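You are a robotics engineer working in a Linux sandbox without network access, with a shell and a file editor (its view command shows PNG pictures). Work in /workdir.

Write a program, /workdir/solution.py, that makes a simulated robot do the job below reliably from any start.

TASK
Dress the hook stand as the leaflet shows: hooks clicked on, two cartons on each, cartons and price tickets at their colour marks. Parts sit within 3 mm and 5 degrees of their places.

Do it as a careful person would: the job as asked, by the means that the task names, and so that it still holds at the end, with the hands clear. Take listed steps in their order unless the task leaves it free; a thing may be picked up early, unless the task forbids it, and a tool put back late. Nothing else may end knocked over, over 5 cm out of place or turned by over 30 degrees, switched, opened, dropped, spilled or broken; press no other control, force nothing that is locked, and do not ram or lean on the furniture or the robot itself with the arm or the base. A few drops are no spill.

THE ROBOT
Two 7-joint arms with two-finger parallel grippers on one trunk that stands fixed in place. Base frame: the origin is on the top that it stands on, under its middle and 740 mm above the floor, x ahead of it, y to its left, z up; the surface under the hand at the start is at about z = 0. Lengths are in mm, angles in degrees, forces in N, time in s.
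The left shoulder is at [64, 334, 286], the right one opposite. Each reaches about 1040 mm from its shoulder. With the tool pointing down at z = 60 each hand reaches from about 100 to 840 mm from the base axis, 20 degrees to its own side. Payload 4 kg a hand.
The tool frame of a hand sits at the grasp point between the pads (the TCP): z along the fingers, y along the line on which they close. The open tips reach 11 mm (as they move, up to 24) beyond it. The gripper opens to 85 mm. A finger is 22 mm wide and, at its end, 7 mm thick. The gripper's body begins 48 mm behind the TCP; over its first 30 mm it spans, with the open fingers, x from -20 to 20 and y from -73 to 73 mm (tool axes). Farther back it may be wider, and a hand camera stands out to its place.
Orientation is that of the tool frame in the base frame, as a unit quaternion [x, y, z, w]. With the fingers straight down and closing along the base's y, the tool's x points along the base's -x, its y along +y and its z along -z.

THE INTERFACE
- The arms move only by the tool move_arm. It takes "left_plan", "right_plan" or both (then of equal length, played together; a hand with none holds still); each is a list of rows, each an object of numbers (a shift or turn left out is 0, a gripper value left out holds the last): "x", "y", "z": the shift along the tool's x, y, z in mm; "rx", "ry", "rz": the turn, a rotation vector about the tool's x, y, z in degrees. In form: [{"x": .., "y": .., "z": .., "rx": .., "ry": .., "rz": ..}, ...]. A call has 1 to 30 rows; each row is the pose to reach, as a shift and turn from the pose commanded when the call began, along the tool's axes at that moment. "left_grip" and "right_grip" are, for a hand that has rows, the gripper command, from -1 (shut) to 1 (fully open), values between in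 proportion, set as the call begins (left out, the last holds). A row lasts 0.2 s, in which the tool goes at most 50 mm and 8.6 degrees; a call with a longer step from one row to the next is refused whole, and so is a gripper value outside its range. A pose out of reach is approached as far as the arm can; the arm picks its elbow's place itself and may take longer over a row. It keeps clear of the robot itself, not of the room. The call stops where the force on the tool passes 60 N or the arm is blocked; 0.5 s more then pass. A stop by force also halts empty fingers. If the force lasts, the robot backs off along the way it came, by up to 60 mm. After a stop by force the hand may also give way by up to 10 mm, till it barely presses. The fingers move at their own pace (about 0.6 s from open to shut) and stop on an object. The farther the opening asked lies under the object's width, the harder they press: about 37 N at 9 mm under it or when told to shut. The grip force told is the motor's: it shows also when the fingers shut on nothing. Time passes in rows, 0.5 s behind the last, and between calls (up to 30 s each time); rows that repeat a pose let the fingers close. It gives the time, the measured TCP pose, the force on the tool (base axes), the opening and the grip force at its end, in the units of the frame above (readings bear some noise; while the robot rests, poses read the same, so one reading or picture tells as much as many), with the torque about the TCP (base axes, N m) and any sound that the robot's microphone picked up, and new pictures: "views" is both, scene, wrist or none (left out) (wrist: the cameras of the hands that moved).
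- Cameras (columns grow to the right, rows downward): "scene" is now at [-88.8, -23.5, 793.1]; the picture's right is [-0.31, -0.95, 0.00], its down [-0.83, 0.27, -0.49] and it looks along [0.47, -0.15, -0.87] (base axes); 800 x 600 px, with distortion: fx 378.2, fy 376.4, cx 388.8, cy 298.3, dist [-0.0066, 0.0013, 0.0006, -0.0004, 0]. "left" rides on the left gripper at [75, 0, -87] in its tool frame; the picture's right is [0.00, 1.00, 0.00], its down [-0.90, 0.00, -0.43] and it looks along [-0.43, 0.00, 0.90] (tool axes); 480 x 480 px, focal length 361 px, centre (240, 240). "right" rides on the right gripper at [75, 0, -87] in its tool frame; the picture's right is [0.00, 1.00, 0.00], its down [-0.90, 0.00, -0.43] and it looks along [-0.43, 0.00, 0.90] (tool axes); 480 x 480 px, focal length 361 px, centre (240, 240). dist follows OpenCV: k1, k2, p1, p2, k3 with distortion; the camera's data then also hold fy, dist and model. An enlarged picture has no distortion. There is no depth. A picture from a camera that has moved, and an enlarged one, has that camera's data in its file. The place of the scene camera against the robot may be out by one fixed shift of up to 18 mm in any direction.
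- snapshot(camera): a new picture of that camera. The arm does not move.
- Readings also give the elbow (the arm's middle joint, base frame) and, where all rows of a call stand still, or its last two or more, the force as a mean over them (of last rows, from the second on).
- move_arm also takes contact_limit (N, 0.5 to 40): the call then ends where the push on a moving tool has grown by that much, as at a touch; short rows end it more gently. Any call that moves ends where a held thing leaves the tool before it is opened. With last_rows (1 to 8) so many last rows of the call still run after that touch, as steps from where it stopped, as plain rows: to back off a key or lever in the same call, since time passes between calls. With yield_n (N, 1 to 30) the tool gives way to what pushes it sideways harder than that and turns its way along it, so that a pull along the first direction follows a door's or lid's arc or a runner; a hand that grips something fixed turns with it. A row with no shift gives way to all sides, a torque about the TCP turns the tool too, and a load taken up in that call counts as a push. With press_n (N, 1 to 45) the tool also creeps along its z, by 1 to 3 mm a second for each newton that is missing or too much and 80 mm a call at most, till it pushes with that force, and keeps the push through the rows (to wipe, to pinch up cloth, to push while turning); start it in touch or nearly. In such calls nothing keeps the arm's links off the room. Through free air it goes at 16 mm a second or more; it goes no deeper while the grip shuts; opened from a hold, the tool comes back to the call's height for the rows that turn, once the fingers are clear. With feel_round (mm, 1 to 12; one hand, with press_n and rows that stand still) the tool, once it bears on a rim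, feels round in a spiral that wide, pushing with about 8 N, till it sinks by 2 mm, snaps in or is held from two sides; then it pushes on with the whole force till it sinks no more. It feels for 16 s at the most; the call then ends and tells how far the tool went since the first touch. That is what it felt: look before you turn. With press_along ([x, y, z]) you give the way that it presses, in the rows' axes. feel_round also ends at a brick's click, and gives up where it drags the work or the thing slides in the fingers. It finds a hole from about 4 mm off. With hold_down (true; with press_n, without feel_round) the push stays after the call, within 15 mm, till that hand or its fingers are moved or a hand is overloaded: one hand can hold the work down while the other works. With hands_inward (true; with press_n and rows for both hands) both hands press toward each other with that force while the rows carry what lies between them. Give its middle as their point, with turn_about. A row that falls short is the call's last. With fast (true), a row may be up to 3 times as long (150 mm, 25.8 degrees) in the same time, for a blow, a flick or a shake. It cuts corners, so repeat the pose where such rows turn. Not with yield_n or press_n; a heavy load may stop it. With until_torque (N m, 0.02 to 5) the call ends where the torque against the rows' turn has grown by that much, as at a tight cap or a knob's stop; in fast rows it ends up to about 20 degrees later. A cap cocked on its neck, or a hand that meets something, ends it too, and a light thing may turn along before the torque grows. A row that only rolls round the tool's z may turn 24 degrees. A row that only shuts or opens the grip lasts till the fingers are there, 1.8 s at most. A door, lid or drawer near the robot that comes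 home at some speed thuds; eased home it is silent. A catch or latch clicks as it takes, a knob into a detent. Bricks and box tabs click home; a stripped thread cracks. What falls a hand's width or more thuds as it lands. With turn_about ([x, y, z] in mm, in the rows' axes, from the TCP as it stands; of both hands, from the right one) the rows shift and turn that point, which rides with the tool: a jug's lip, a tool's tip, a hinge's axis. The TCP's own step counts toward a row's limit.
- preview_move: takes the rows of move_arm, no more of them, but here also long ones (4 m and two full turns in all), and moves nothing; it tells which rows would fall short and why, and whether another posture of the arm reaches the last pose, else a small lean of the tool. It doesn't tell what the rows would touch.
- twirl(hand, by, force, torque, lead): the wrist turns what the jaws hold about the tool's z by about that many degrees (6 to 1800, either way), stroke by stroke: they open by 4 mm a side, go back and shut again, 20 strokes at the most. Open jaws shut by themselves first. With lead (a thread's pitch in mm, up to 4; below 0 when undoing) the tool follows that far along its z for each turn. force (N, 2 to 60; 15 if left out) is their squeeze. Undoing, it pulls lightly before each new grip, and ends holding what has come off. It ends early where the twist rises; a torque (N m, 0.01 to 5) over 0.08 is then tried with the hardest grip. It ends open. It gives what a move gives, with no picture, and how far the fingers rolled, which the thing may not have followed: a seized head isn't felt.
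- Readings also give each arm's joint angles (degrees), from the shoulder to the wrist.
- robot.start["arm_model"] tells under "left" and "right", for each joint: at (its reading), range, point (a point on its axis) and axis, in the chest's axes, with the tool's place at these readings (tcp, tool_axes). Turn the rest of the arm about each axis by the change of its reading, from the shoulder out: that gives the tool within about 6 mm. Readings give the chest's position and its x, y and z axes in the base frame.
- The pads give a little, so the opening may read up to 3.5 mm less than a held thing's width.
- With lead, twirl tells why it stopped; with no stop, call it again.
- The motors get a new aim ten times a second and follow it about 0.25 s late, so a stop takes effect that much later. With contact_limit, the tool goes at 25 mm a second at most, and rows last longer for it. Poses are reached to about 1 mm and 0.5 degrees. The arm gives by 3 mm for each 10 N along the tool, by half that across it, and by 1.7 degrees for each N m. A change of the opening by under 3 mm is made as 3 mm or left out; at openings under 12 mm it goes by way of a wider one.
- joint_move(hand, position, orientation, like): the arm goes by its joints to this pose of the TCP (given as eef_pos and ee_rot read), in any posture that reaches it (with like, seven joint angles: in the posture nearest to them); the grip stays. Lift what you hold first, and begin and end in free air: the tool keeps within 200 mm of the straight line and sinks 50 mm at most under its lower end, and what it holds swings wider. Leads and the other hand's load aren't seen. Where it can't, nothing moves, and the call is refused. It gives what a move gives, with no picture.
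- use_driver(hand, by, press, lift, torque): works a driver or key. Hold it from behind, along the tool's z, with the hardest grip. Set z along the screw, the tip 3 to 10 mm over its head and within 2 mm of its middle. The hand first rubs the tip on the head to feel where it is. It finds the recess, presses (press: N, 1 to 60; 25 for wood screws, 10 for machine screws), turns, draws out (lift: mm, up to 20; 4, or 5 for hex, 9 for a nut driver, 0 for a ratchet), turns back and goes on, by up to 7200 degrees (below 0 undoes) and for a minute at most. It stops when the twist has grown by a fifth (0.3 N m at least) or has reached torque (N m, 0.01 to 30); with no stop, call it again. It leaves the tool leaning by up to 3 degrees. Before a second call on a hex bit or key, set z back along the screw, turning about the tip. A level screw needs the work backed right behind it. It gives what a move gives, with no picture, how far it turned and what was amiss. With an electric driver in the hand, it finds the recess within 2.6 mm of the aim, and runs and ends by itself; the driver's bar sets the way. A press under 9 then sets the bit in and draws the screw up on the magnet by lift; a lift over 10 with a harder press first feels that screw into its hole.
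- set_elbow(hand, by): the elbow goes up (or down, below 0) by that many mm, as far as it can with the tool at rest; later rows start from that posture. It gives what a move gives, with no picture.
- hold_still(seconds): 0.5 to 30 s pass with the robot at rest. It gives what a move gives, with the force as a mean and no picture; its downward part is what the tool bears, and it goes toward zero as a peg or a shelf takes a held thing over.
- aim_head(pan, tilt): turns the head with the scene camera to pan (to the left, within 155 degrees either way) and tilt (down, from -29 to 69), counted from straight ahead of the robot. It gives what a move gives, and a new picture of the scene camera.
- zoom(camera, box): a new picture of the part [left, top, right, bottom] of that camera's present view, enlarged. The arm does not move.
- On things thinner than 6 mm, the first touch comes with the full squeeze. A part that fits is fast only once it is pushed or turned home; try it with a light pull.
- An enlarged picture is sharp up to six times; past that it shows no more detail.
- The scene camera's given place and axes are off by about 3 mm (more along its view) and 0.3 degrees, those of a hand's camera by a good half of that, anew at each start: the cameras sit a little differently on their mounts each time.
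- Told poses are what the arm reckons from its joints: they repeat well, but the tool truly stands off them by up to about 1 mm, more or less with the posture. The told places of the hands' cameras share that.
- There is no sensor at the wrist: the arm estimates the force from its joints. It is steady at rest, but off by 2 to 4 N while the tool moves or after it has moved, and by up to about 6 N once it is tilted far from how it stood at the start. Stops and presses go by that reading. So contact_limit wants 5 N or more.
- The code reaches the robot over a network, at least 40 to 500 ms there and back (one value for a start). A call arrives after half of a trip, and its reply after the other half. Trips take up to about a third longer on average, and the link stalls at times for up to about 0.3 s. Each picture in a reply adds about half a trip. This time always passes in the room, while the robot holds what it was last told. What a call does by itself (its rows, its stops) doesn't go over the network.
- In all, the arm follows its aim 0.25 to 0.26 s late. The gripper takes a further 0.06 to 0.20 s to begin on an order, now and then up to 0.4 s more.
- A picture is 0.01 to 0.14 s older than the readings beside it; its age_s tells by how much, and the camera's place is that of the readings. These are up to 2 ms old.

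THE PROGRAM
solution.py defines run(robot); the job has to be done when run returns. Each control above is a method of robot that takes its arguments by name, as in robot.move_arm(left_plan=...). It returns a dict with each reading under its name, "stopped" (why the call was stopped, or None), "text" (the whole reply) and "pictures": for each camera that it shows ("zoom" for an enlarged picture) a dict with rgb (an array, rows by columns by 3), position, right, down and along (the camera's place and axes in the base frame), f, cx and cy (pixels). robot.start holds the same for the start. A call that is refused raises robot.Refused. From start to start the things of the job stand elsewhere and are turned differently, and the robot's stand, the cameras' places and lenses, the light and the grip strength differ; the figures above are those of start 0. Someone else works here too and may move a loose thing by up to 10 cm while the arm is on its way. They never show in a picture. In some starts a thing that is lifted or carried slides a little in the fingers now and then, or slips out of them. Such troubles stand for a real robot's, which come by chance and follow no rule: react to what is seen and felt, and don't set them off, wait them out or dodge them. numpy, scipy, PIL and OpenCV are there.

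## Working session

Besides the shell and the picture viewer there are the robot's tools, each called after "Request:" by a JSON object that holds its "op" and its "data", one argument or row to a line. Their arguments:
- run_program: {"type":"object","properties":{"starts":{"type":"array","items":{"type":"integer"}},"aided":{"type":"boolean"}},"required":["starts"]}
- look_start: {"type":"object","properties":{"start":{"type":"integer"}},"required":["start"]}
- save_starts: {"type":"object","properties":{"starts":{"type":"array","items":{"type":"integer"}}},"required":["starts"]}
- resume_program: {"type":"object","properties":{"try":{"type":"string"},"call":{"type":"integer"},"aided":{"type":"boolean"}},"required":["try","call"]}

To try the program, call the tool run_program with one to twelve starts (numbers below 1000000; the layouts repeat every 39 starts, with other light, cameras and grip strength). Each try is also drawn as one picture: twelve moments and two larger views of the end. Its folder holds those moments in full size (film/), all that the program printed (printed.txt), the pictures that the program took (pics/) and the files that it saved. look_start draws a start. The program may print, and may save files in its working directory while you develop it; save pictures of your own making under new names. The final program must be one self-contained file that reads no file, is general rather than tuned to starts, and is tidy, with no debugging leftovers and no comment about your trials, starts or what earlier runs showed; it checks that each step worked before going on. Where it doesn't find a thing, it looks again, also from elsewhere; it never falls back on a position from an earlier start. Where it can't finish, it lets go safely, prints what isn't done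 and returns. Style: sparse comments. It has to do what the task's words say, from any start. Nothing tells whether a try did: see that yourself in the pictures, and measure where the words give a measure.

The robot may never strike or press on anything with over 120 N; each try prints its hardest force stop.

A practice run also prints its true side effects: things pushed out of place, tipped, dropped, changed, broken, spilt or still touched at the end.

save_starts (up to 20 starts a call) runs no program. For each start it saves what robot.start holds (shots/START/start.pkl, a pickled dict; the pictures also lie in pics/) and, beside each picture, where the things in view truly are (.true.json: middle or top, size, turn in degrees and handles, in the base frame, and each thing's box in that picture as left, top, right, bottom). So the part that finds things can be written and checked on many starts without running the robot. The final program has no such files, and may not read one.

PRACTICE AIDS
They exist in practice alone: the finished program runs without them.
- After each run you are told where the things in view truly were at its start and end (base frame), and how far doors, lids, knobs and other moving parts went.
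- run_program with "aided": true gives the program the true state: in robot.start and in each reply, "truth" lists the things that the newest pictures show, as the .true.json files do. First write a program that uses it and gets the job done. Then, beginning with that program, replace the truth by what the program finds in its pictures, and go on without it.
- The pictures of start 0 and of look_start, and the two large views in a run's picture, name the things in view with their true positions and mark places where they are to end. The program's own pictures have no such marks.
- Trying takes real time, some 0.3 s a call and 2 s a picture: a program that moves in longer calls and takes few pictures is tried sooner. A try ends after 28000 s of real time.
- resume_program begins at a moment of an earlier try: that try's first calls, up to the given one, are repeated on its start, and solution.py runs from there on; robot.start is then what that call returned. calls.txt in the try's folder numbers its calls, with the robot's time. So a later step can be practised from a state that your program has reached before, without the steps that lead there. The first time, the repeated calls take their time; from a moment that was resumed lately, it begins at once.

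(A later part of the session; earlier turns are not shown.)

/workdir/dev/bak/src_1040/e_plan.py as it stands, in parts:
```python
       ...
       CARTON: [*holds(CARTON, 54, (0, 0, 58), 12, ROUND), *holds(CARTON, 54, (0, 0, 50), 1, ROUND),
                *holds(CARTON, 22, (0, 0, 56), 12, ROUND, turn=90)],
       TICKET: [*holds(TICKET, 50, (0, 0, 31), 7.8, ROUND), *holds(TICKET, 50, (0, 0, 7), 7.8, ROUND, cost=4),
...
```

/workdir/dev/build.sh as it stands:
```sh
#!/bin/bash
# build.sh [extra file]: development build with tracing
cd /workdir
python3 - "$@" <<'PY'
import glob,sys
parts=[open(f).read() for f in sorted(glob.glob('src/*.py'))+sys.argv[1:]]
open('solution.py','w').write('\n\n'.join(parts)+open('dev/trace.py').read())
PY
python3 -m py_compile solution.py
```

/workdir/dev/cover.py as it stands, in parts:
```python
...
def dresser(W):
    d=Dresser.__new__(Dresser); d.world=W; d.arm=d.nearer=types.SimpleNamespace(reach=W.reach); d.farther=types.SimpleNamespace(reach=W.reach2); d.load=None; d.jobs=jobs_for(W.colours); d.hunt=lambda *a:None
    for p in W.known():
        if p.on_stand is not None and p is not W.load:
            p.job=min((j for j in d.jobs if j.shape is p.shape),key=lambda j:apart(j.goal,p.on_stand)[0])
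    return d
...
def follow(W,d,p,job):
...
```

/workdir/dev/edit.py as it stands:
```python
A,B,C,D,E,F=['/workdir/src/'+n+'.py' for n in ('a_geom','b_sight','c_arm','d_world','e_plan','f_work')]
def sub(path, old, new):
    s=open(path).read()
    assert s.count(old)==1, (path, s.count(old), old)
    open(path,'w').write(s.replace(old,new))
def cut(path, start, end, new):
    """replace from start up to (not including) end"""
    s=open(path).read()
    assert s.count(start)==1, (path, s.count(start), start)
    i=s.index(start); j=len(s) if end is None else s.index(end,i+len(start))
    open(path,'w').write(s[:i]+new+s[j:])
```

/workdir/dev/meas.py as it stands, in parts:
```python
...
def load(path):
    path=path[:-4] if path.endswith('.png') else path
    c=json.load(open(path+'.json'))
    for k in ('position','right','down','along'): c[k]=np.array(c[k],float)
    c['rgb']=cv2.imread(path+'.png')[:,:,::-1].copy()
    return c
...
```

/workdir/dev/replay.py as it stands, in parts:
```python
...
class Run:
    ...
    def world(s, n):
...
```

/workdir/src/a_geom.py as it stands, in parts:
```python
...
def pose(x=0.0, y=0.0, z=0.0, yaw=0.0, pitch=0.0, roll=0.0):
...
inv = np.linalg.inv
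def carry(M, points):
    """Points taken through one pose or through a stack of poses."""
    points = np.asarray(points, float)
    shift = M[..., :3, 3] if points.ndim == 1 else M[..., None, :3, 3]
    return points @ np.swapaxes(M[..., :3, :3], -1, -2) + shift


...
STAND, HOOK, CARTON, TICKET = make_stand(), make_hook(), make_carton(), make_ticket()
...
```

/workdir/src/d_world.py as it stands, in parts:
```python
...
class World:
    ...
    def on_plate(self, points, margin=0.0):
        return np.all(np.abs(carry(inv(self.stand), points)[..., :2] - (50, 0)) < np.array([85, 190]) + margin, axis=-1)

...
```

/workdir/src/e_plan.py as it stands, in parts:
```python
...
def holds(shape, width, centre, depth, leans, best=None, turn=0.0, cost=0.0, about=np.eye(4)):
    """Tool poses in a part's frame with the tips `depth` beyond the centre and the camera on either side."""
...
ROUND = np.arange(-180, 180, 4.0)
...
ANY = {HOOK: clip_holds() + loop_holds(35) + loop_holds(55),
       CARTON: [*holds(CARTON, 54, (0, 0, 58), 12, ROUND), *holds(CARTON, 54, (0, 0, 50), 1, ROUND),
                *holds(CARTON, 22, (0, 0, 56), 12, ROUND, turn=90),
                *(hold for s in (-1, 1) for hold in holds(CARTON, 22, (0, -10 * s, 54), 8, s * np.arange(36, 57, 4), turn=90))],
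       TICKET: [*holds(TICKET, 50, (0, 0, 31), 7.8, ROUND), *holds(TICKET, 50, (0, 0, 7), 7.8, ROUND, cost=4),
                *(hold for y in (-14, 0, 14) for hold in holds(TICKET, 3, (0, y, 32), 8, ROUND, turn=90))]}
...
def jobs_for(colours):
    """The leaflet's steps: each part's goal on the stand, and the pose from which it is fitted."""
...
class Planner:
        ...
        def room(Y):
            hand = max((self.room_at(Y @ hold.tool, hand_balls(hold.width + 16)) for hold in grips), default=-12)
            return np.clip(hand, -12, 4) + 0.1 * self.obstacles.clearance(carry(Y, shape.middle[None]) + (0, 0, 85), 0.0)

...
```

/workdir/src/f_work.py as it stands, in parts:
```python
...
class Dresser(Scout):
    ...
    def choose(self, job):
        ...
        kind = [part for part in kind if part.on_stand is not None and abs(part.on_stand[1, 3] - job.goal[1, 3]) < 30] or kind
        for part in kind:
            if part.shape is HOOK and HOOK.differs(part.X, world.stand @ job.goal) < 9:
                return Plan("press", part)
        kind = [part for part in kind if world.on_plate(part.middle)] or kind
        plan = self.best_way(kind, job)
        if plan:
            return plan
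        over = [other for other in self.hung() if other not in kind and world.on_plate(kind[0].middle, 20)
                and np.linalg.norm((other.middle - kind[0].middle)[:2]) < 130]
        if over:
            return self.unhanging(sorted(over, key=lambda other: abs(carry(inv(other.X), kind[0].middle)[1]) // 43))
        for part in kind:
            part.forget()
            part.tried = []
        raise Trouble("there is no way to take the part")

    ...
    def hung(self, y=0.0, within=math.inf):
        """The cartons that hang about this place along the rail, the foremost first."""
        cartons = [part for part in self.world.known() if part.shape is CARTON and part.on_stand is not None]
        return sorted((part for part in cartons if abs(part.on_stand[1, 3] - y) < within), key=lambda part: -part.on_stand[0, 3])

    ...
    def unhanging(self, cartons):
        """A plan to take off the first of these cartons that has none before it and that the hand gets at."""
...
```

```bash
cd /workdir && python3 - <<'E'
import sys; sys.path.insert(0,'dev')
from edit import *
sub(E,'''                *holds(CARTON, 22, (0, 0, 56), 12, ROUND, turn=90),
                *(hold for s in (-1, 1) for hold in holds(CARTON, 22, (0, -10 * s, 54), 8, s * np.arange(36, 57, 4), turn=90))],''','''                *holds(CARTON, 22, (0, 0, 56), 12, ROUND, turn=90)],''')
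E
dev/build.sh; cat > /tmp/t73b.py <<'E'
import sys; sys.path.insert(0,'/workdir/dev')
import os; os.environ['UPTO']='331'
from cover import *
R=Run('039_start73'); W=R.world(331)
part=[p for p in W.parts if p.shape is CARTON and p.paint=='blue' and p.on_stand is None][0]
X=pose(439.4, -602.4, 26.3, -157.9, -0.1, -89.9)
print([(round(W.reach.room(X@h.tool),1)) for h in ANY[CARTON] if h.width==22 and h.tool[0,1]>0 and 40<math.degrees(math.atan2(h.tool[1,2],-h.tool[2,2]))<60])
part.X=max((X@t for t in CARTON.twins),key=lambda Y:2*Y[2,0]+Y[2,1])
job=[j for j in jobs_for(W.colours) if j.name=='front blue carton'][0]
print(follow(W,dresser(W),part,job))
E
python3 /tmp/t73b.py 2>&1 | tail -3; ls /tmp/snap_* | tr '\n' ' '
```

```text
[17.3, 14.0, 10.2, 1.7, -12.6]
['shift-8', 'shift2', 'fit24']
/tmp/snap_012_start0.pkl /tmp/snap_013_start0.pkl /tmp/snap_013_start1.pkl /tmp/snap_013_start2.pkl /tmp/snap_013_start3.pkl /tmp/snap_014_start0.pkl /tmp/snap_014_start1.pkl /tmp/snap_015_start0.pkl /tmp/snap_015_start1.pkl /tmp/snap_015_start2.pkl /tmp/snap_015_start3.pkl /tmp/snap_015_start5.pkl /tmp/snap_016_start2.pkl /tmp/snap_016_start4.pkl /tmp/snap_016_start5.pkl /tmp/snap_016_start6.pkl /tmp/snap_016_start7.pkl /tmp/snap_016_start8.pkl /tmp/snap_017_start10.pkl /tmp/snap_017_start11.pkl /tmp/snap_017_start12.pkl /tmp/snap_017_start13.pkl /tmp/snap_017_start14.pkl /tmp/snap_017_start15.pkl /tmp/snap_017_start6.pkl /tmp/snap_017_start9.pkl /tmp/snap_018_start0.pkl /tmp/snap_018_start1.pkl /tmp/snap_018_start7.pkl /tmp/snap_018_start8.pkl /tmp/snap_019_start0.pkl /tmp/snap_019_start11.pkl /tmp/snap_019_start13.pkl /tmp/snap_019_start7.pkl /tmp/snap_020_start16.pkl /tmp/snap_020_start2.pkl /tmp/snap_020_start3.pkl /tmp/snap_020_start4.pkl /tmp/snap_022_start16.pkl /tmp/snap_022_start2.pkl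 /tmp/snap_023_start19.pkl /tmp/snap_025_start11.pkl /tmp/snap_025_start13.pkl /tmp/snap_025_start19.pkl /tmp/snap_025_start23.pkl /tmp/snap_025_start24.pkl /tmp/snap_025_start25.pkl /tmp/snap_025_start3.pkl /tmp/snap_027_start4.pkl /tmp/snap_030_start23.pkl /tmp/snap_031_start26.pkl /tmp/snap_033_start16.pkl /tmp/snap_033_start35.pkl /tmp/snap_038_start55.pkl /tmp/snap_039_start73.pkl 
```

```bash
cd /workdir && (timeout 560 python3 dev/cover.py 1000 400 039_start70 038_start49 039_start64 > /tmp/cv1.txt 2>/tmp/cv1.err &) ; timeout 560 python3 dev/cover.py 2000 400 037_start58 039_start65 039_start68 > /tmp/cv2.txt 2>/tmp/cv2.err; sleep 3; cat /tmp/cv1.txt /tmp/cv2.txt | wc -l; grep -h FAIL /tmp/cv1.txt /tmp/cv2.txt | cut -c1-220; tail -n 2 /tmp/cv1.err | cut -c1-200
```

```text
108
1001 039_start64 255 yellow ticket [-36.0, 123.9, 12.9, 64.9, -89.9, 163.6] edge 282 ['drag-55', 'unhang*19', 'unhang*19', "FAIL the carton that is in the way can't be taken off"] 69
1009 038_start49 319 red ticket [-72.1, 125.0, 0.1, 30.1, -88.8, 9.4] edge 329 ['FAIL there is no way to take the part'] 10
1012 038_start49 319 red ticket [-16.2, 121.7, 13.8, 62.2, -89.7, 20.8] edge 273 ['unhang*21', 'unhang*14', "FAIL the carton that is in the way can't be taken off"] 36
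2003 039_start68 239 red ticket [-34.6, 138.7, 13.2, 82.5, -89.1, 99.6] edge 280 ['unhang*18', 'unhang*19', "FAIL the carton that is in the way can't be taken off"] 32
2015 039_start68 239 red ticket [-9.7, 30.1, 13.3, 9.0, -89.2, 96.8] edge 255 ['unhang*19', 'unhang*19', "FAIL the carton that is in the way can't be taken off"] 66
```

```bash
cd /workdir && python3 - <<'E'
import sys; sys.path.insert(0,'dev')
from edit import *
sub(F,'''        over = [other for other in self.hung() if other not in kind and world.on_plate(kind[0].middle, 20)
                and np.linalg.norm((other.middle - kind[0].middle)[:2]) < 130]
        if over:
            return self.unhanging(sorted(over, key=lambda other: abs(carry(inv(other.X), kind[0].middle)[1]) // 43))
''','''        y = carry(inv(world.stand), kind[0].middle)[1]
        over = [other for other in self.hung(y, 115) if other not in kind and world.on_plate(kind[0].middle, 20)]
        if over:
            return self.unhanging(sorted(over, key=lambda other: abs(other.on_stand[1, 3] - y) // 43))
''')
E
dev/build.sh; (for s in 1001 1012; do timeout 280 python3 dev/cover.py $s 1 039_start70 038_start49 039_start64; done > /tmp/cv1.txt 2>&1 &); for s in 2003 2015; do timeout 280 python3 dev/cover.py $s 1 037_start58 039_start65 039_start68; done 2>&1 | cut -c1-230; sleep 20; cut -c1-230 /tmp/cv1.txt
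```

```text
2003 039_start68 239 red ticket [-34.6, 138.7, 13.2, 82.5, -89.1, 99.6] edge 280 ['unhang*18', 'unhang*19', "FAIL the carton that is in the way can't be taken off"] 32
2015 039_start68 239 red ticket [-9.7, 30.1, 13.3, 9.0, -89.2, 96.8] edge 255 ['unhang*19', 'unhang*19', "FAIL the carton that is in the way can't be taken off"] 68
1001 039_start64 255 yellow ticket [-36.0, 123.9, 12.9, 64.9, -89.9, 163.6] edge 282 ['drag-55', 'unhang*19', 'unhang*19', "FAIL the carton that is in the way can't be taken off"] 70
1012 038_start49 319 red ticket [-16.2, 121.7, 13.8, 62.2, -89.7, 20.8] edge 273 ['unhang*21', 'unhang*14', "FAIL the carton that is in the way can't be taken off"] 37
```

```bash
cd /workdir && ls start0 start0/pics shots | head -30 | tr '\n' ' '; python3 - <<'E'
import json,glob
f=sorted(glob.glob('/workdir/shots/*/pics/*scene*.true.json'))[0]
d=json.load(open(f)); print(f)
d=d if isinstance(d,list) else d.get('things',d)
for t in (d if isinstance(d,list) else d.items()):
    s=json.dumps(t)
    if any(k in s for k in ('stand','place','goal')): print(s[:260])
E
```

```text
shots: 0 1 10 11 12 13 14 15 16 17 18 19 2 20 21 22 23 24 25 3 4 5 6 7 8 9  start0: pics /workdir/shots/0/pics/000_scene.true.json
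```

```bash
cd /workdir && wc -l src/*.py && cat dev/final.py && cat src/a_geom.py
```

```text
   373 src/a_geom.py
   381 src/b_sight.py
   165 src/c_arm.py
   424 src/d_world.py
   351 src/e_plan.py
   832 src/f_work.py
  2526 total
"""Writes the clean program (no notes, no trace) to the given path."""
import ast, glob, sys
src = '\n\n'.join(open(f).read() for f in sorted(glob.glob('/workdir/src/*.py')))
drop = set()
for node in ast.walk(ast.parse(src)):
    if isinstance(node, ast.Expr) and isinstance(node.value, ast.Call) and getattr(node.value.func, 'id', '') == 'note':
        drop |= set(range(node.lineno, node.end_lineno + 1))
lines = [l for i, l in enumerate(src.split('\n'), 1) if i not in drop]
out = '\n'.join(lines).replace('except Trouble as trouble:\n                self.back_out', 'except Trouble:\n                self.back_out')
compile(out, 'x', 'exec')
assert 'note(' not in out and 'six(' not in out and 'open(' not in out
open(sys.argv[1], 'w').write(out)
print(len(lines), 'lines; longest', max(map(len, lines)), '; over 125:', sum(len(l) > 125 for l in lines), '; over 130:', sum(len(l) > 130 for l in lines))
"""Dress the hook stand in the leaflet's order: hooks, back cartons, front cartons, tickets.

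Lengths are in mm and angles in degrees; poses are 4 x 4 matrices in the base frame.
"""
import contextlib
import copy
import functools
import itertools
import math
import re
from collections import Counter, namedtuple

import cv2
import numpy as np
from scipy import ndimage
from scipy.spatial.transform import Rotation


class Trouble(Exception):
    """A step did not work out; the caller looks again and plans anew."""


class OutOfReach(Trouble):
    """The arm would not get along these rows, and hasn't begun them."""


# ---------------------------------------------------------------- geometry

def pose(x=0.0, y=0.0, z=0.0, yaw=0.0, pitch=0.0, roll=0.0):
    a, b, c = math.radians(yaw), math.radians(pitch), math.radians(roll)
    ca, sa, cb, sb, cc, sc = math.cos(a), math.sin(a), math.cos(b), math.sin(b), math.cos(c), math.sin(c)
    return np.array([[ca * cb, ca * sb * sc - sa * cc, ca * sb * cc + sa * sc, x],
                     [sa * cb, sa * sb * sc + ca * cc, sa * sb * cc - ca * sc, y],
                     [-sb, cb * sc, cb * cc, z],
                     [0.0, 0.0, 0.0, 1.0]])


def frame(position, axes=np.eye(3)):
    M = np.eye(4)
    M[:3, :3], M[:3, 3] = axes, position
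    return M


inv = np.linalg.inv


def carry(M, points):
    """Points taken through one pose or through a stack of poses."""
    points = np.asarray(points, float)
    shift = M[..., :3, 3] if points.ndim == 1 else M[..., None, :3, 3]
    return points @ np.swapaxes(M[..., :3, :3], -1, -2) + shift


def unit(v):
    return v / (np.linalg.norm(v, axis=-1, keepdims=True) + 1e-9)


def moved(M, shift):
    return frame(M[:3, 3] + shift, M[:3, :3])


def raised(M, dz):
    return moved(M, (0.0, 0.0, dz))


def heading(M):
    return math.degrees(math.atan2(M[1, 0], M[0, 0]))


def level(X, z):
    return pose(*X[:2, 3], z, heading(X))


def apart(A, B, at=(0.0, 0.0, 0.0)):
    """Distance (of the point `at`) and angle between two poses."""
    cosine = (np.trace(A[:3, :3].T @ B[:3, :3]) - 1) / 2
    return np.linalg.norm(carry(A, at) - carry(B, at)), math.degrees(math.acos(np.clip(cosine, -1, 1)))


def between(A, B, s):
    turn = Rotation.from_matrix(A[:3, :3].T @ B[:3, :3]).as_rotvec()
    return frame(A[:3, 3] + s * (B[:3, 3] - A[:3, 3]), A[:3, :3] @ Rotation.from_rotvec(s * turn).as_matrix())


def toward(A, B, distance):
    return between(A, B, distance / max(apart(A, B)[0], distance))


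def line(A, B, step, turn=8.0):
    """Poses from A (left out) to B."""
    distance, angle = apart(A, B)
    n = max(1, math.ceil(distance / step), math.ceil(angle / turn))
    return [between(A, B, i / n) for i in range(1, n + 1)]


def box(xs, ys, zs, place=np.eye(4)):
    span = np.array([xs, ys, zs], float)
    return place @ frame(span.mean(1)), np.abs(span[:, 1] - span[:, 0]) / 2


ZENITH = np.array([0.0, 0.0, 1e7])


class Boxes:
    def __init__(self, boxes):
        boxes = list(boxes)
        self.frames = np.array([b[0] for b in boxes]).reshape(-1, 4, 4)
        self.halves = np.array([b[1] for b in boxes]).reshape(-1, 3)

    def __iter__(self):
        return zip(self.frames, self.halves)

    def at(self, X):
        return list(zip(X @ self.frames, self.halves))

    def local(self, points, pick=slice(None)):
        F = self.frames[pick]
        return (points[None] - F[:, None, :3, 3]) @ F[:, :3, :3]

    def clearance(self, centres, radii):
        """Smallest gap between any of these balls and any box."""
        radii = np.broadcast_to(radii, centres.shape[:-1]).ravel()
        centres = centres.reshape(-1, 3)
        extent = (np.abs(self.frames[:, :3, :3]) @ self.halves[..., None])[..., 0]
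        middle, gap = self.frames[:, :3, 3], 60.0
        low, high = (centres - radii[:, None]).min(0) - gap, (centres + radii[:, None]).max(0) + gap
        near = np.all((middle + extent > low) & (middle - extent < high), axis=1)
        if not near.any():
            return gap
        out = np.abs(self.local(centres, near)) - self.halves[near, None]
        distance = np.linalg.norm(np.maximum(out, 0), axis=2) + np.minimum(out.max(2), 0)
        return min(gap, float((distance - radii).min()))

    def entry(self, eye, points, grow=0.0):
        """Where each sight line, counted from 0 at the eye to 1 at its point, first meets a box."""
        if not len(self.frames) or not len(points):
            return np.full(len(points), np.inf)
        if len(points) > 1024:
            return np.concatenate([self.entry(eye, some, grow) for some in np.array_split(points, len(points) // 1024 + 1)])
        start = self.local(eye[None])
        way = self.local(points) - start
        way[np.abs(way) < 1e-9] = 1e-9
        half = self.halves[:, None] + grow
        a, b = (-half - start) / way, (half - start) / way
        enter, leave = np.minimum(a, b).max(2), np.maximum(a, b).min(2)
        return np.where((enter < leave) & (leave > 0), enter, np.inf).min(0)

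    def crossed(self, eye, points, until=1.0, grow=0.0):
        return self.entry(eye, points, grow) < until

    def heights(self, points):
        """How high the boxes stand over these spots."""
        return ZENITH[2] * (1 - self.entry(ZENITH, points * (1, 1, 0)))


# ---------------------------------------------------------------- the things

class Shape:
    """Boxes that bound a thing, and points along the edges by which a camera knows it."""

    def __init__(self, solid, drawn, middle, bevels=(), wire=None, step=3.0, rests=(), two_faced=False):
        self.solid, self.drawn = Boxes(solid), Boxes(drawn)
        self.middle = np.array(middle, float)
        self.twins = [pose(), pose(yaw=180)] if two_faced else [pose()]
        rows, inner = [], []
        for (F, half), bevel in itertools.zip_longest(self.drawn, bevels, fillvalue=0.0):
            ticks = [np.linspace(-0.75, 0.75, 2 + int(h / step / 2)) * h if h > 4 else [0] for h in half]
            inner += list(carry(F, list(itertools.product(*ticks))))
            for a in np.flatnonzero(half > 0.7 * step):
                b, c = (a + 1) % 3, (a + 2) % 3
                n = max(2, round(2 * (half[a] - 1) / step))
                for sb, sc, t in itertools.product((-1, 1), (-1, 1), (np.arange(n) + 0.5) / n * 2 - 1):
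                    p = np.zeros(3)
                    p[[a, b, c]] = t * (half[a] - 1), sb * half[b], sc * half[c]
                    rows.append([*carry(F, p), *F[:3, a], *(sb * F[:3, b]), *(sc * F[:3, c]), bevel, 0])
        if wire is not None:
            for (p, q), side in itertools.product(zip(wire, wire[1:]), (-1, 1)):
                rows.append([*((p + q) / 2), *unit(q - p), *np.zeros(6), WIRE, side])
        rows = np.array(rows)
        self.points, self.along, self.face_a, self.face_b = np.split(rows[:, :12], 4, axis=1)
        self.radius, self.side = rows[:, 12], rows[:, 13]
        self.hull, self.inner = self.points[::max(1, len(rows) // 70)], np.array(inner)
        self.rests = [self.laid(turn) for turn in rests]
        balls = [(*point, 2.0) for point in self.hull]
        for F, half in self.solid:
            grid = itertools.product(*(np.linspace(-h, h, 1 + int(h / 5)) for h in half - half.min()))
            balls += [(*carry(F, point), half.min()) for point in grid if half.min() > 5]
        self.balls = np.array(balls)

    def laid(self, turn):
        """The thing so turned and lying on z = 0, its middle over the origin."""
        lowest = (carry(turn, self.points)[:, 2] - WIRE * np.abs(self.side)).min()
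        x, y, _ = carry(turn, self.middle)
        return moved(turn, (-x, -y, -lowest))

    def is_level(self, X):
        return any(rest[2, :3] @ X[2, :3] > 0.998 for rest in self.rests)

    def differs(self, A, B):
        """How far the thing's edges move from one pose to the other."""
        return min(np.linalg.norm(carry(A @ twin, self.hull) - carry(B, self.hull), axis=1).max() for twin in self.twins)


# Stand: origin on the table under the middle of the rail, x to its front.
STATIONS = (-129.0, -43.0, 43.0, 129.0)
PLATE, RAIL_TOP, HOOK_SEAT = 12.0, 175.0, 151.0
SLOT_X, SLOT_TOP = 118.0, 21.7
MARKS = [box((84, 100), (y - 27, y + 27), (PLATE - 1, PLATE + 0.05)) for y in STATIONS]
CARTON_X = (27.3, 55.3)
# Hook: origin under the middle of the clip, x along the loop.
WIRE, WIRE_SLOPE, HOOK_TIP = 2.0, 5.0, 85.0
LOOP = pose(7.15, 0, 2.0, pitch=-WIRE_SLOPE)
# Carton and ticket: origin under their middle, x through their faces.
EYE_LOW, EYE_TOP = 78.0, 89.0
COLOURS = ("red", "green", "blue", "yellow")


def make_stand():
    body = [box((-35, 135), (-190, 190), (1.2, PLATE)), box((-4, 4), (-172, 172), (HOOK_SEAT - 0.3, RAIL_TOP - 1.7))]
    body += [box((-8, 8), (172 * s, 188 * s), (PLATE, 178)) for s in (-1, 1)]
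    body += [box((SLOT_X - 6, SLOT_X + 6), (y - 30.2, y + 30.2), (PLATE, SLOT_TOP)) for y in STATIONS]
    body += [box((-2.5, 2.5), (-172, 172), (RAIL_TOP - 3, RAIL_TOP - 0.3))]
    ribs = [box((-4, 4), (y + 15.8 * s, y + 21.8 * s), (RAIL_TOP - 2, RAIL_TOP + 5)) for y in STATIONS for s in (-1, 1)]
    return Shape(body + ribs, body + MARKS, (60, 0, 60), bevels=(3, 0, 2, 2), step=5.0)


def make_hook():
    clip = [box((4.15 * s, 7.15 * s), (-15, 15), (0, 24)) for s in (-1, 1)] + [box((-7.15, 7.15), (-15, 15), (24, 28))]
    side = np.linspace(1, 68, 23)
    bend = np.radians(np.linspace(-90, 90, 9)[1:-1])
    wire = [(s, -8, 0) for s in side] + [(68 + 8 * math.cos(a), 8 * math.sin(a), 0) for a in bend]
    wire += [(s, 8, 0) for s in side[::-1]]
    loop = [box((0, 74), (6 * s, 10 * s), (-2, 2), LOOP) for s in (-1, 1)] + [box((73, 78), (-8, 8), (-2, 2), LOOP)]
    rests = [pose(pitch=WIRE_SLOPE), pose(pitch=-90), pose(pitch=4, roll=90), pose(pitch=4, roll=-90),
             pose(pitch=13, roll=180), pose(roll=180)]
    return Shape([box((-7.15, 7.15), (-15, 15), (0, 28))] + loop, clip, (30, 0, 10), bevels=(0, 0, 1), wire=carry(LOOP, wire), rests=rests)


def make_carton():
    body, tab = box((-11, 11), (-27, 27), (0, 68)), (-0.7, 0.7)
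    rim = [box(tab, (-23, 23), (68, EYE_LOW)), box(tab, (-23, 23), (EYE_TOP, 97))]
    rim += [box(tab, (14 * s, 23 * s), (EYE_LOW - 1, EYE_TOP + 1)) for s in (-1, 1)]
    return Shape([body, box(tab, (-23, 23), (68, 97))], [body] + rim, (0, 0, 45),
                 rests=[pose(), pose(pitch=-90), pose(roll=90)], two_faced=True)


def make_ticket():
    card = [box((-1.5, 1.5), (-25, 25), (0, 38))]
    return Shape(card, card, (0, 0, 19), step=2.0, rests=[pose(), pose(pitch=-90)], two_faced=True)


STAND, HOOK, CARTON, TICKET = make_stand(), make_hook(), make_carton(), make_ticket()
SEAMS = Boxes((F @ pose(*(side * half * axis)), half * (1 - axis) + 1.5 * axis)
              for F, half in [next(iter(STAND.solid)), *MARKS] for axis in np.eye(3)[:2] for side in (-1, 1))
RACK_FLOOR, RACK_TOP = 8.0, 17.0
TABLE = box((-3000, 3000), (-3000, 3000), (-100, 0))
POCKET = Boxes([box((-6, 6), (-32, 32), (0, RACK_TOP)), box((-19, 19), (-36, 36), (0, RACK_FLOOR - 0.5))])


# ---------------------------------------------------------------- the hand

FULL_GAP = 85.0
CAMERA = frame((75, 0, -87), np.array([[0, 1, 0], [-0.9023, 0, -0.4311], [-0.4311, 0, 0.9023]]).T)
CAMERA_SQUINT = 25.54
HIGH = 420.0


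def tip_reach(gap):
    """How far the finger tips stand beyond the TCP at this opening."""
    return math.sqrt(57.5 ** 2 - (gap / 2 - 5.7) ** 2) - 33.0


@functools.lru_cache(maxsize=64)
def hand_balls(gap):
    """Balls (x, y, z, radius in the tool frame) that fill the gripper, its camera and the wrist."""
    g, t = gap / 2, tip_reach(gap)
    knuckle = np.array([np.interp(gap, (0, 34, 58, 85), (56, 61, 62.5, 62)),
                        np.interp(gap, (0, 34, 58, 85), (-61, -70, -77, -87))])
    heel, outer, root = np.array([g + 7.5, t - 43]), np.array([g + 25.5, t - 50]), np.array([13.0, -78.0])
    finger = [(x, g + 3.6, t - 3.5 - z, 3.6) for x in (-7.5, -2.5, 2.5, 7.5) for z in range(0, 31, 6)]
    finger += [(x, g + 8, t - z, 5.5) for x in (-3, 3) for z in (10, 18, 26, 34)]
    for a, b, n, xs in ((heel, outer, 2, (-7, 7)), (outer, knuckle, 6, (-7, 7)), (heel, root, 5, (-13, 0, 13))):
        finger += [(x, *(a + (b - a) * s), 7.0) for x in xs for s in np.linspace(0, 1, n + 1)[:n + (b is knuckle)]]
    finger += [(0, 10, -63, 15), (11, 4, -59, 10), (11, 13, -59, 10), (0, 23, -80, 20), (0, 48, -80, 9)]
    finger += [(56, 11, -149, 17), (56, 33, -149, 17)]
    body = [(0, 0, -z, 40) for z in (120, 150, 185, 220)] + [(0, 0, -z, 48) for z in (265, 309)]
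    body += [(-42, 0, -92, 19), (-42, 0, -112, 19), (81, 0, -100, 21), (48, 0, -118, 9), (62, 0, -112, 9)]
    finger = np.array(finger)
    return np.vstack([finger, finger * (1, -1, 1, 1), body])


def looking(target, distance, side, slant):
    """Tool pose whose camera sees the target from the heading `side`, `slant` away from straight above."""
    R = pose(yaw=side, pitch=slant - CAMERA_SQUINT, roll=180)
    return moved(R, np.array(target, float) - carry(R @ CAMERA, (0, 0, distance)))


class Reach:
    """The arm with its elbow up: joint angles, room to the joint limits and where the links lie."""

    def __init__(self, model, chest):
        points = np.array(model["point"]) + chest
        self.shoulder = np.array([points[0, 0], points[0, 1], points[1, 2]])
        self.upper = np.linalg.norm(points[3] - points[1])
        self.fore = np.linalg.norm(points[5] - points[3])
        self.hand = np.linalg.norm(np.array(model["tcp"]) + chest - points[5])
        self.sense = np.sign(model["axis"][0][2])
        self.home = pose(self.shoulder[0] + 360, self.shoulder[1], HIGH, roll=180)
        self.folded = pose(self.shoulder[0] + 400, self.shoulder[1], 1020, pitch=-110, roll=180)

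    def wrist(self, tools):
        return tools[..., :3, 3] - self.hand * tools[..., :3, 2]

    def solve(self, tools):
        tools = np.reshape(tools, (-1, 4, 4))
        w = self.wrist(tools) - self.shoulder
        out, d = np.hypot(w[:, 0], w[:, 1]), np.linalg.norm(w, axis=1)
        swing = np.arctan2(w[:, 1], w[:, 0])
        bend = np.arccos(np.clip((d ** 2 - self.upper ** 2 - self.fore ** 2) / (2 * self.upper * self.fore), -1, 1))
        lift = np.arctan2(out, w[:, 2]) - np.arctan2(self.fore * np.sin(bend), self.upper + self.fore * np.cos(bend))
        forearm = Rotation.from_euler("ZY", np.stack([swing, lift + bend], 1)).as_matrix()
        Q = np.swapaxes(forearm, 1, 2) @ tools[:, :3, :3]
        twist, nod = np.arctan2(Q[:, 1, 2], Q[:, 0, 2]), np.arccos(np.clip(Q[:, 2, 2], -1, 1))
        spin = np.arctan2(-Q[:, 2, 1], Q[:, 2, 0])
        s = self.sense
        q = np.degrees(np.stack([s * swing, lift, 0 * lift, bend, -s * twist, nod, -s * spin], 1))
        room = np.min([150 - np.abs(q[:, 0]), q[:, 1] + 30, (q[:, 3] - 18) / 2, (143 - q[:, 3]) * 2.5,
                       110 - np.abs(q[:, 4]), q[:, 5] - 14, (112 - q[:, 5]) * 1.5, (166 - np.abs(q[:, 6])) / 2,
                       (out - 120) / 4], axis=0)
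        elbow = self.shoulder + self.upper * np.stack(
            [np.sin(lift) * np.cos(swing), np.sin(lift) * np.sin(swing), np.cos(lift)], 1)
        return q, room, elbow

    def room(self, tools):
        return float(self.solve(tools)[1].min())

    def lean(self, tools):
        """The upper arm's least angle from upright. Far below zero, the arm tends to wind up as it swings."""
        return float(self.solve(tools)[0][:, 1].min())

    def links(self, tools):
        elbow = self.solve(tools)[2][:, None]
        wrist = self.wrist(np.reshape(tools, (-1, 4, 4)))[:, None]
        s = np.linspace(0, 1, 5)[None, :, None]
        return np.concatenate([wrist + (elbow - wrist) * s, elbow + (self.shoulder - elbow) * s[:, 1:3]], axis=1)

    def split(self, tool):
        """The tool's turn as tilt and spin against the direction in which the arm points."""
        w = self.wrist(tool) - self.shoulder
        R = (pose(yaw=math.degrees(math.atan2(w[1], w[0])), roll=180)[:3, :3]).T @ tool[:3, :3]
        axis = np.cross((0, 0, 1), R[:, 2])
        tilt = unit(axis) * math.atan2(np.linalg.norm(axis), R[2, 2])
        rest = Rotation.from_rotvec(tilt).as_matrix().T @ R
        return np.append(tilt, math.atan2(rest[1, 0], rest[0, 0]))

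    def arc(self, A, B, height, slope, bulge):
        """Poses from A to B: up to `height` at `slope`, the wrist bulging aside, the spin never wrapping."""
        a, b = self.wrist(A)[:2], self.wrist(B)[:2]
        from_turn, to_turn = self.split(A), self.split(B)
        length = np.linalg.norm(b - a)
        run = max(length, np.linalg.norm((B - A)[:2, 3]), 30.0)
        n = math.ceil(max(run / 25, np.degrees(np.linalg.norm(to_turn - from_turn)) / 8, 3))
        s = np.linspace(0, 1, n + 1)
        aside = unit(np.array([a[1] - b[1], b[0] - a[0]]))
        xy = a + np.outer(s, b - a) + np.outer(bulge * np.sin(np.pi * s), aside)
        turn = from_turn + np.outer(s, to_turn - from_turn)
        out = xy - self.shoulder[:2]
        R = (Rotation.from_euler("ZX", np.stack([np.arctan2(out[:, 1], out[:, 0]), 0 * s + np.pi], 1))
             * Rotation.from_rotvec(turn[:, :3]) * Rotation.from_rotvec(np.outer(turn[:, 3], (0, 0, 1)))).as_matrix()
        z = np.minimum(height, np.minimum(A[2, 3] + slope * (run * s + 5), B[2, 3] + slope * (run * (1 - s) + 5)))
        z = np.maximum(z, A[2, 3] + s * (B[2, 3] - A[2, 3]))
        way = [frame((*(p + self.hand * r[:2, 2]), h), r) for p, r, h in zip(xy, R, z)]
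        return np.array([M for P, Q in zip([A] + way, way + [B]) for M in line(P, Q, 30, 12)])
```

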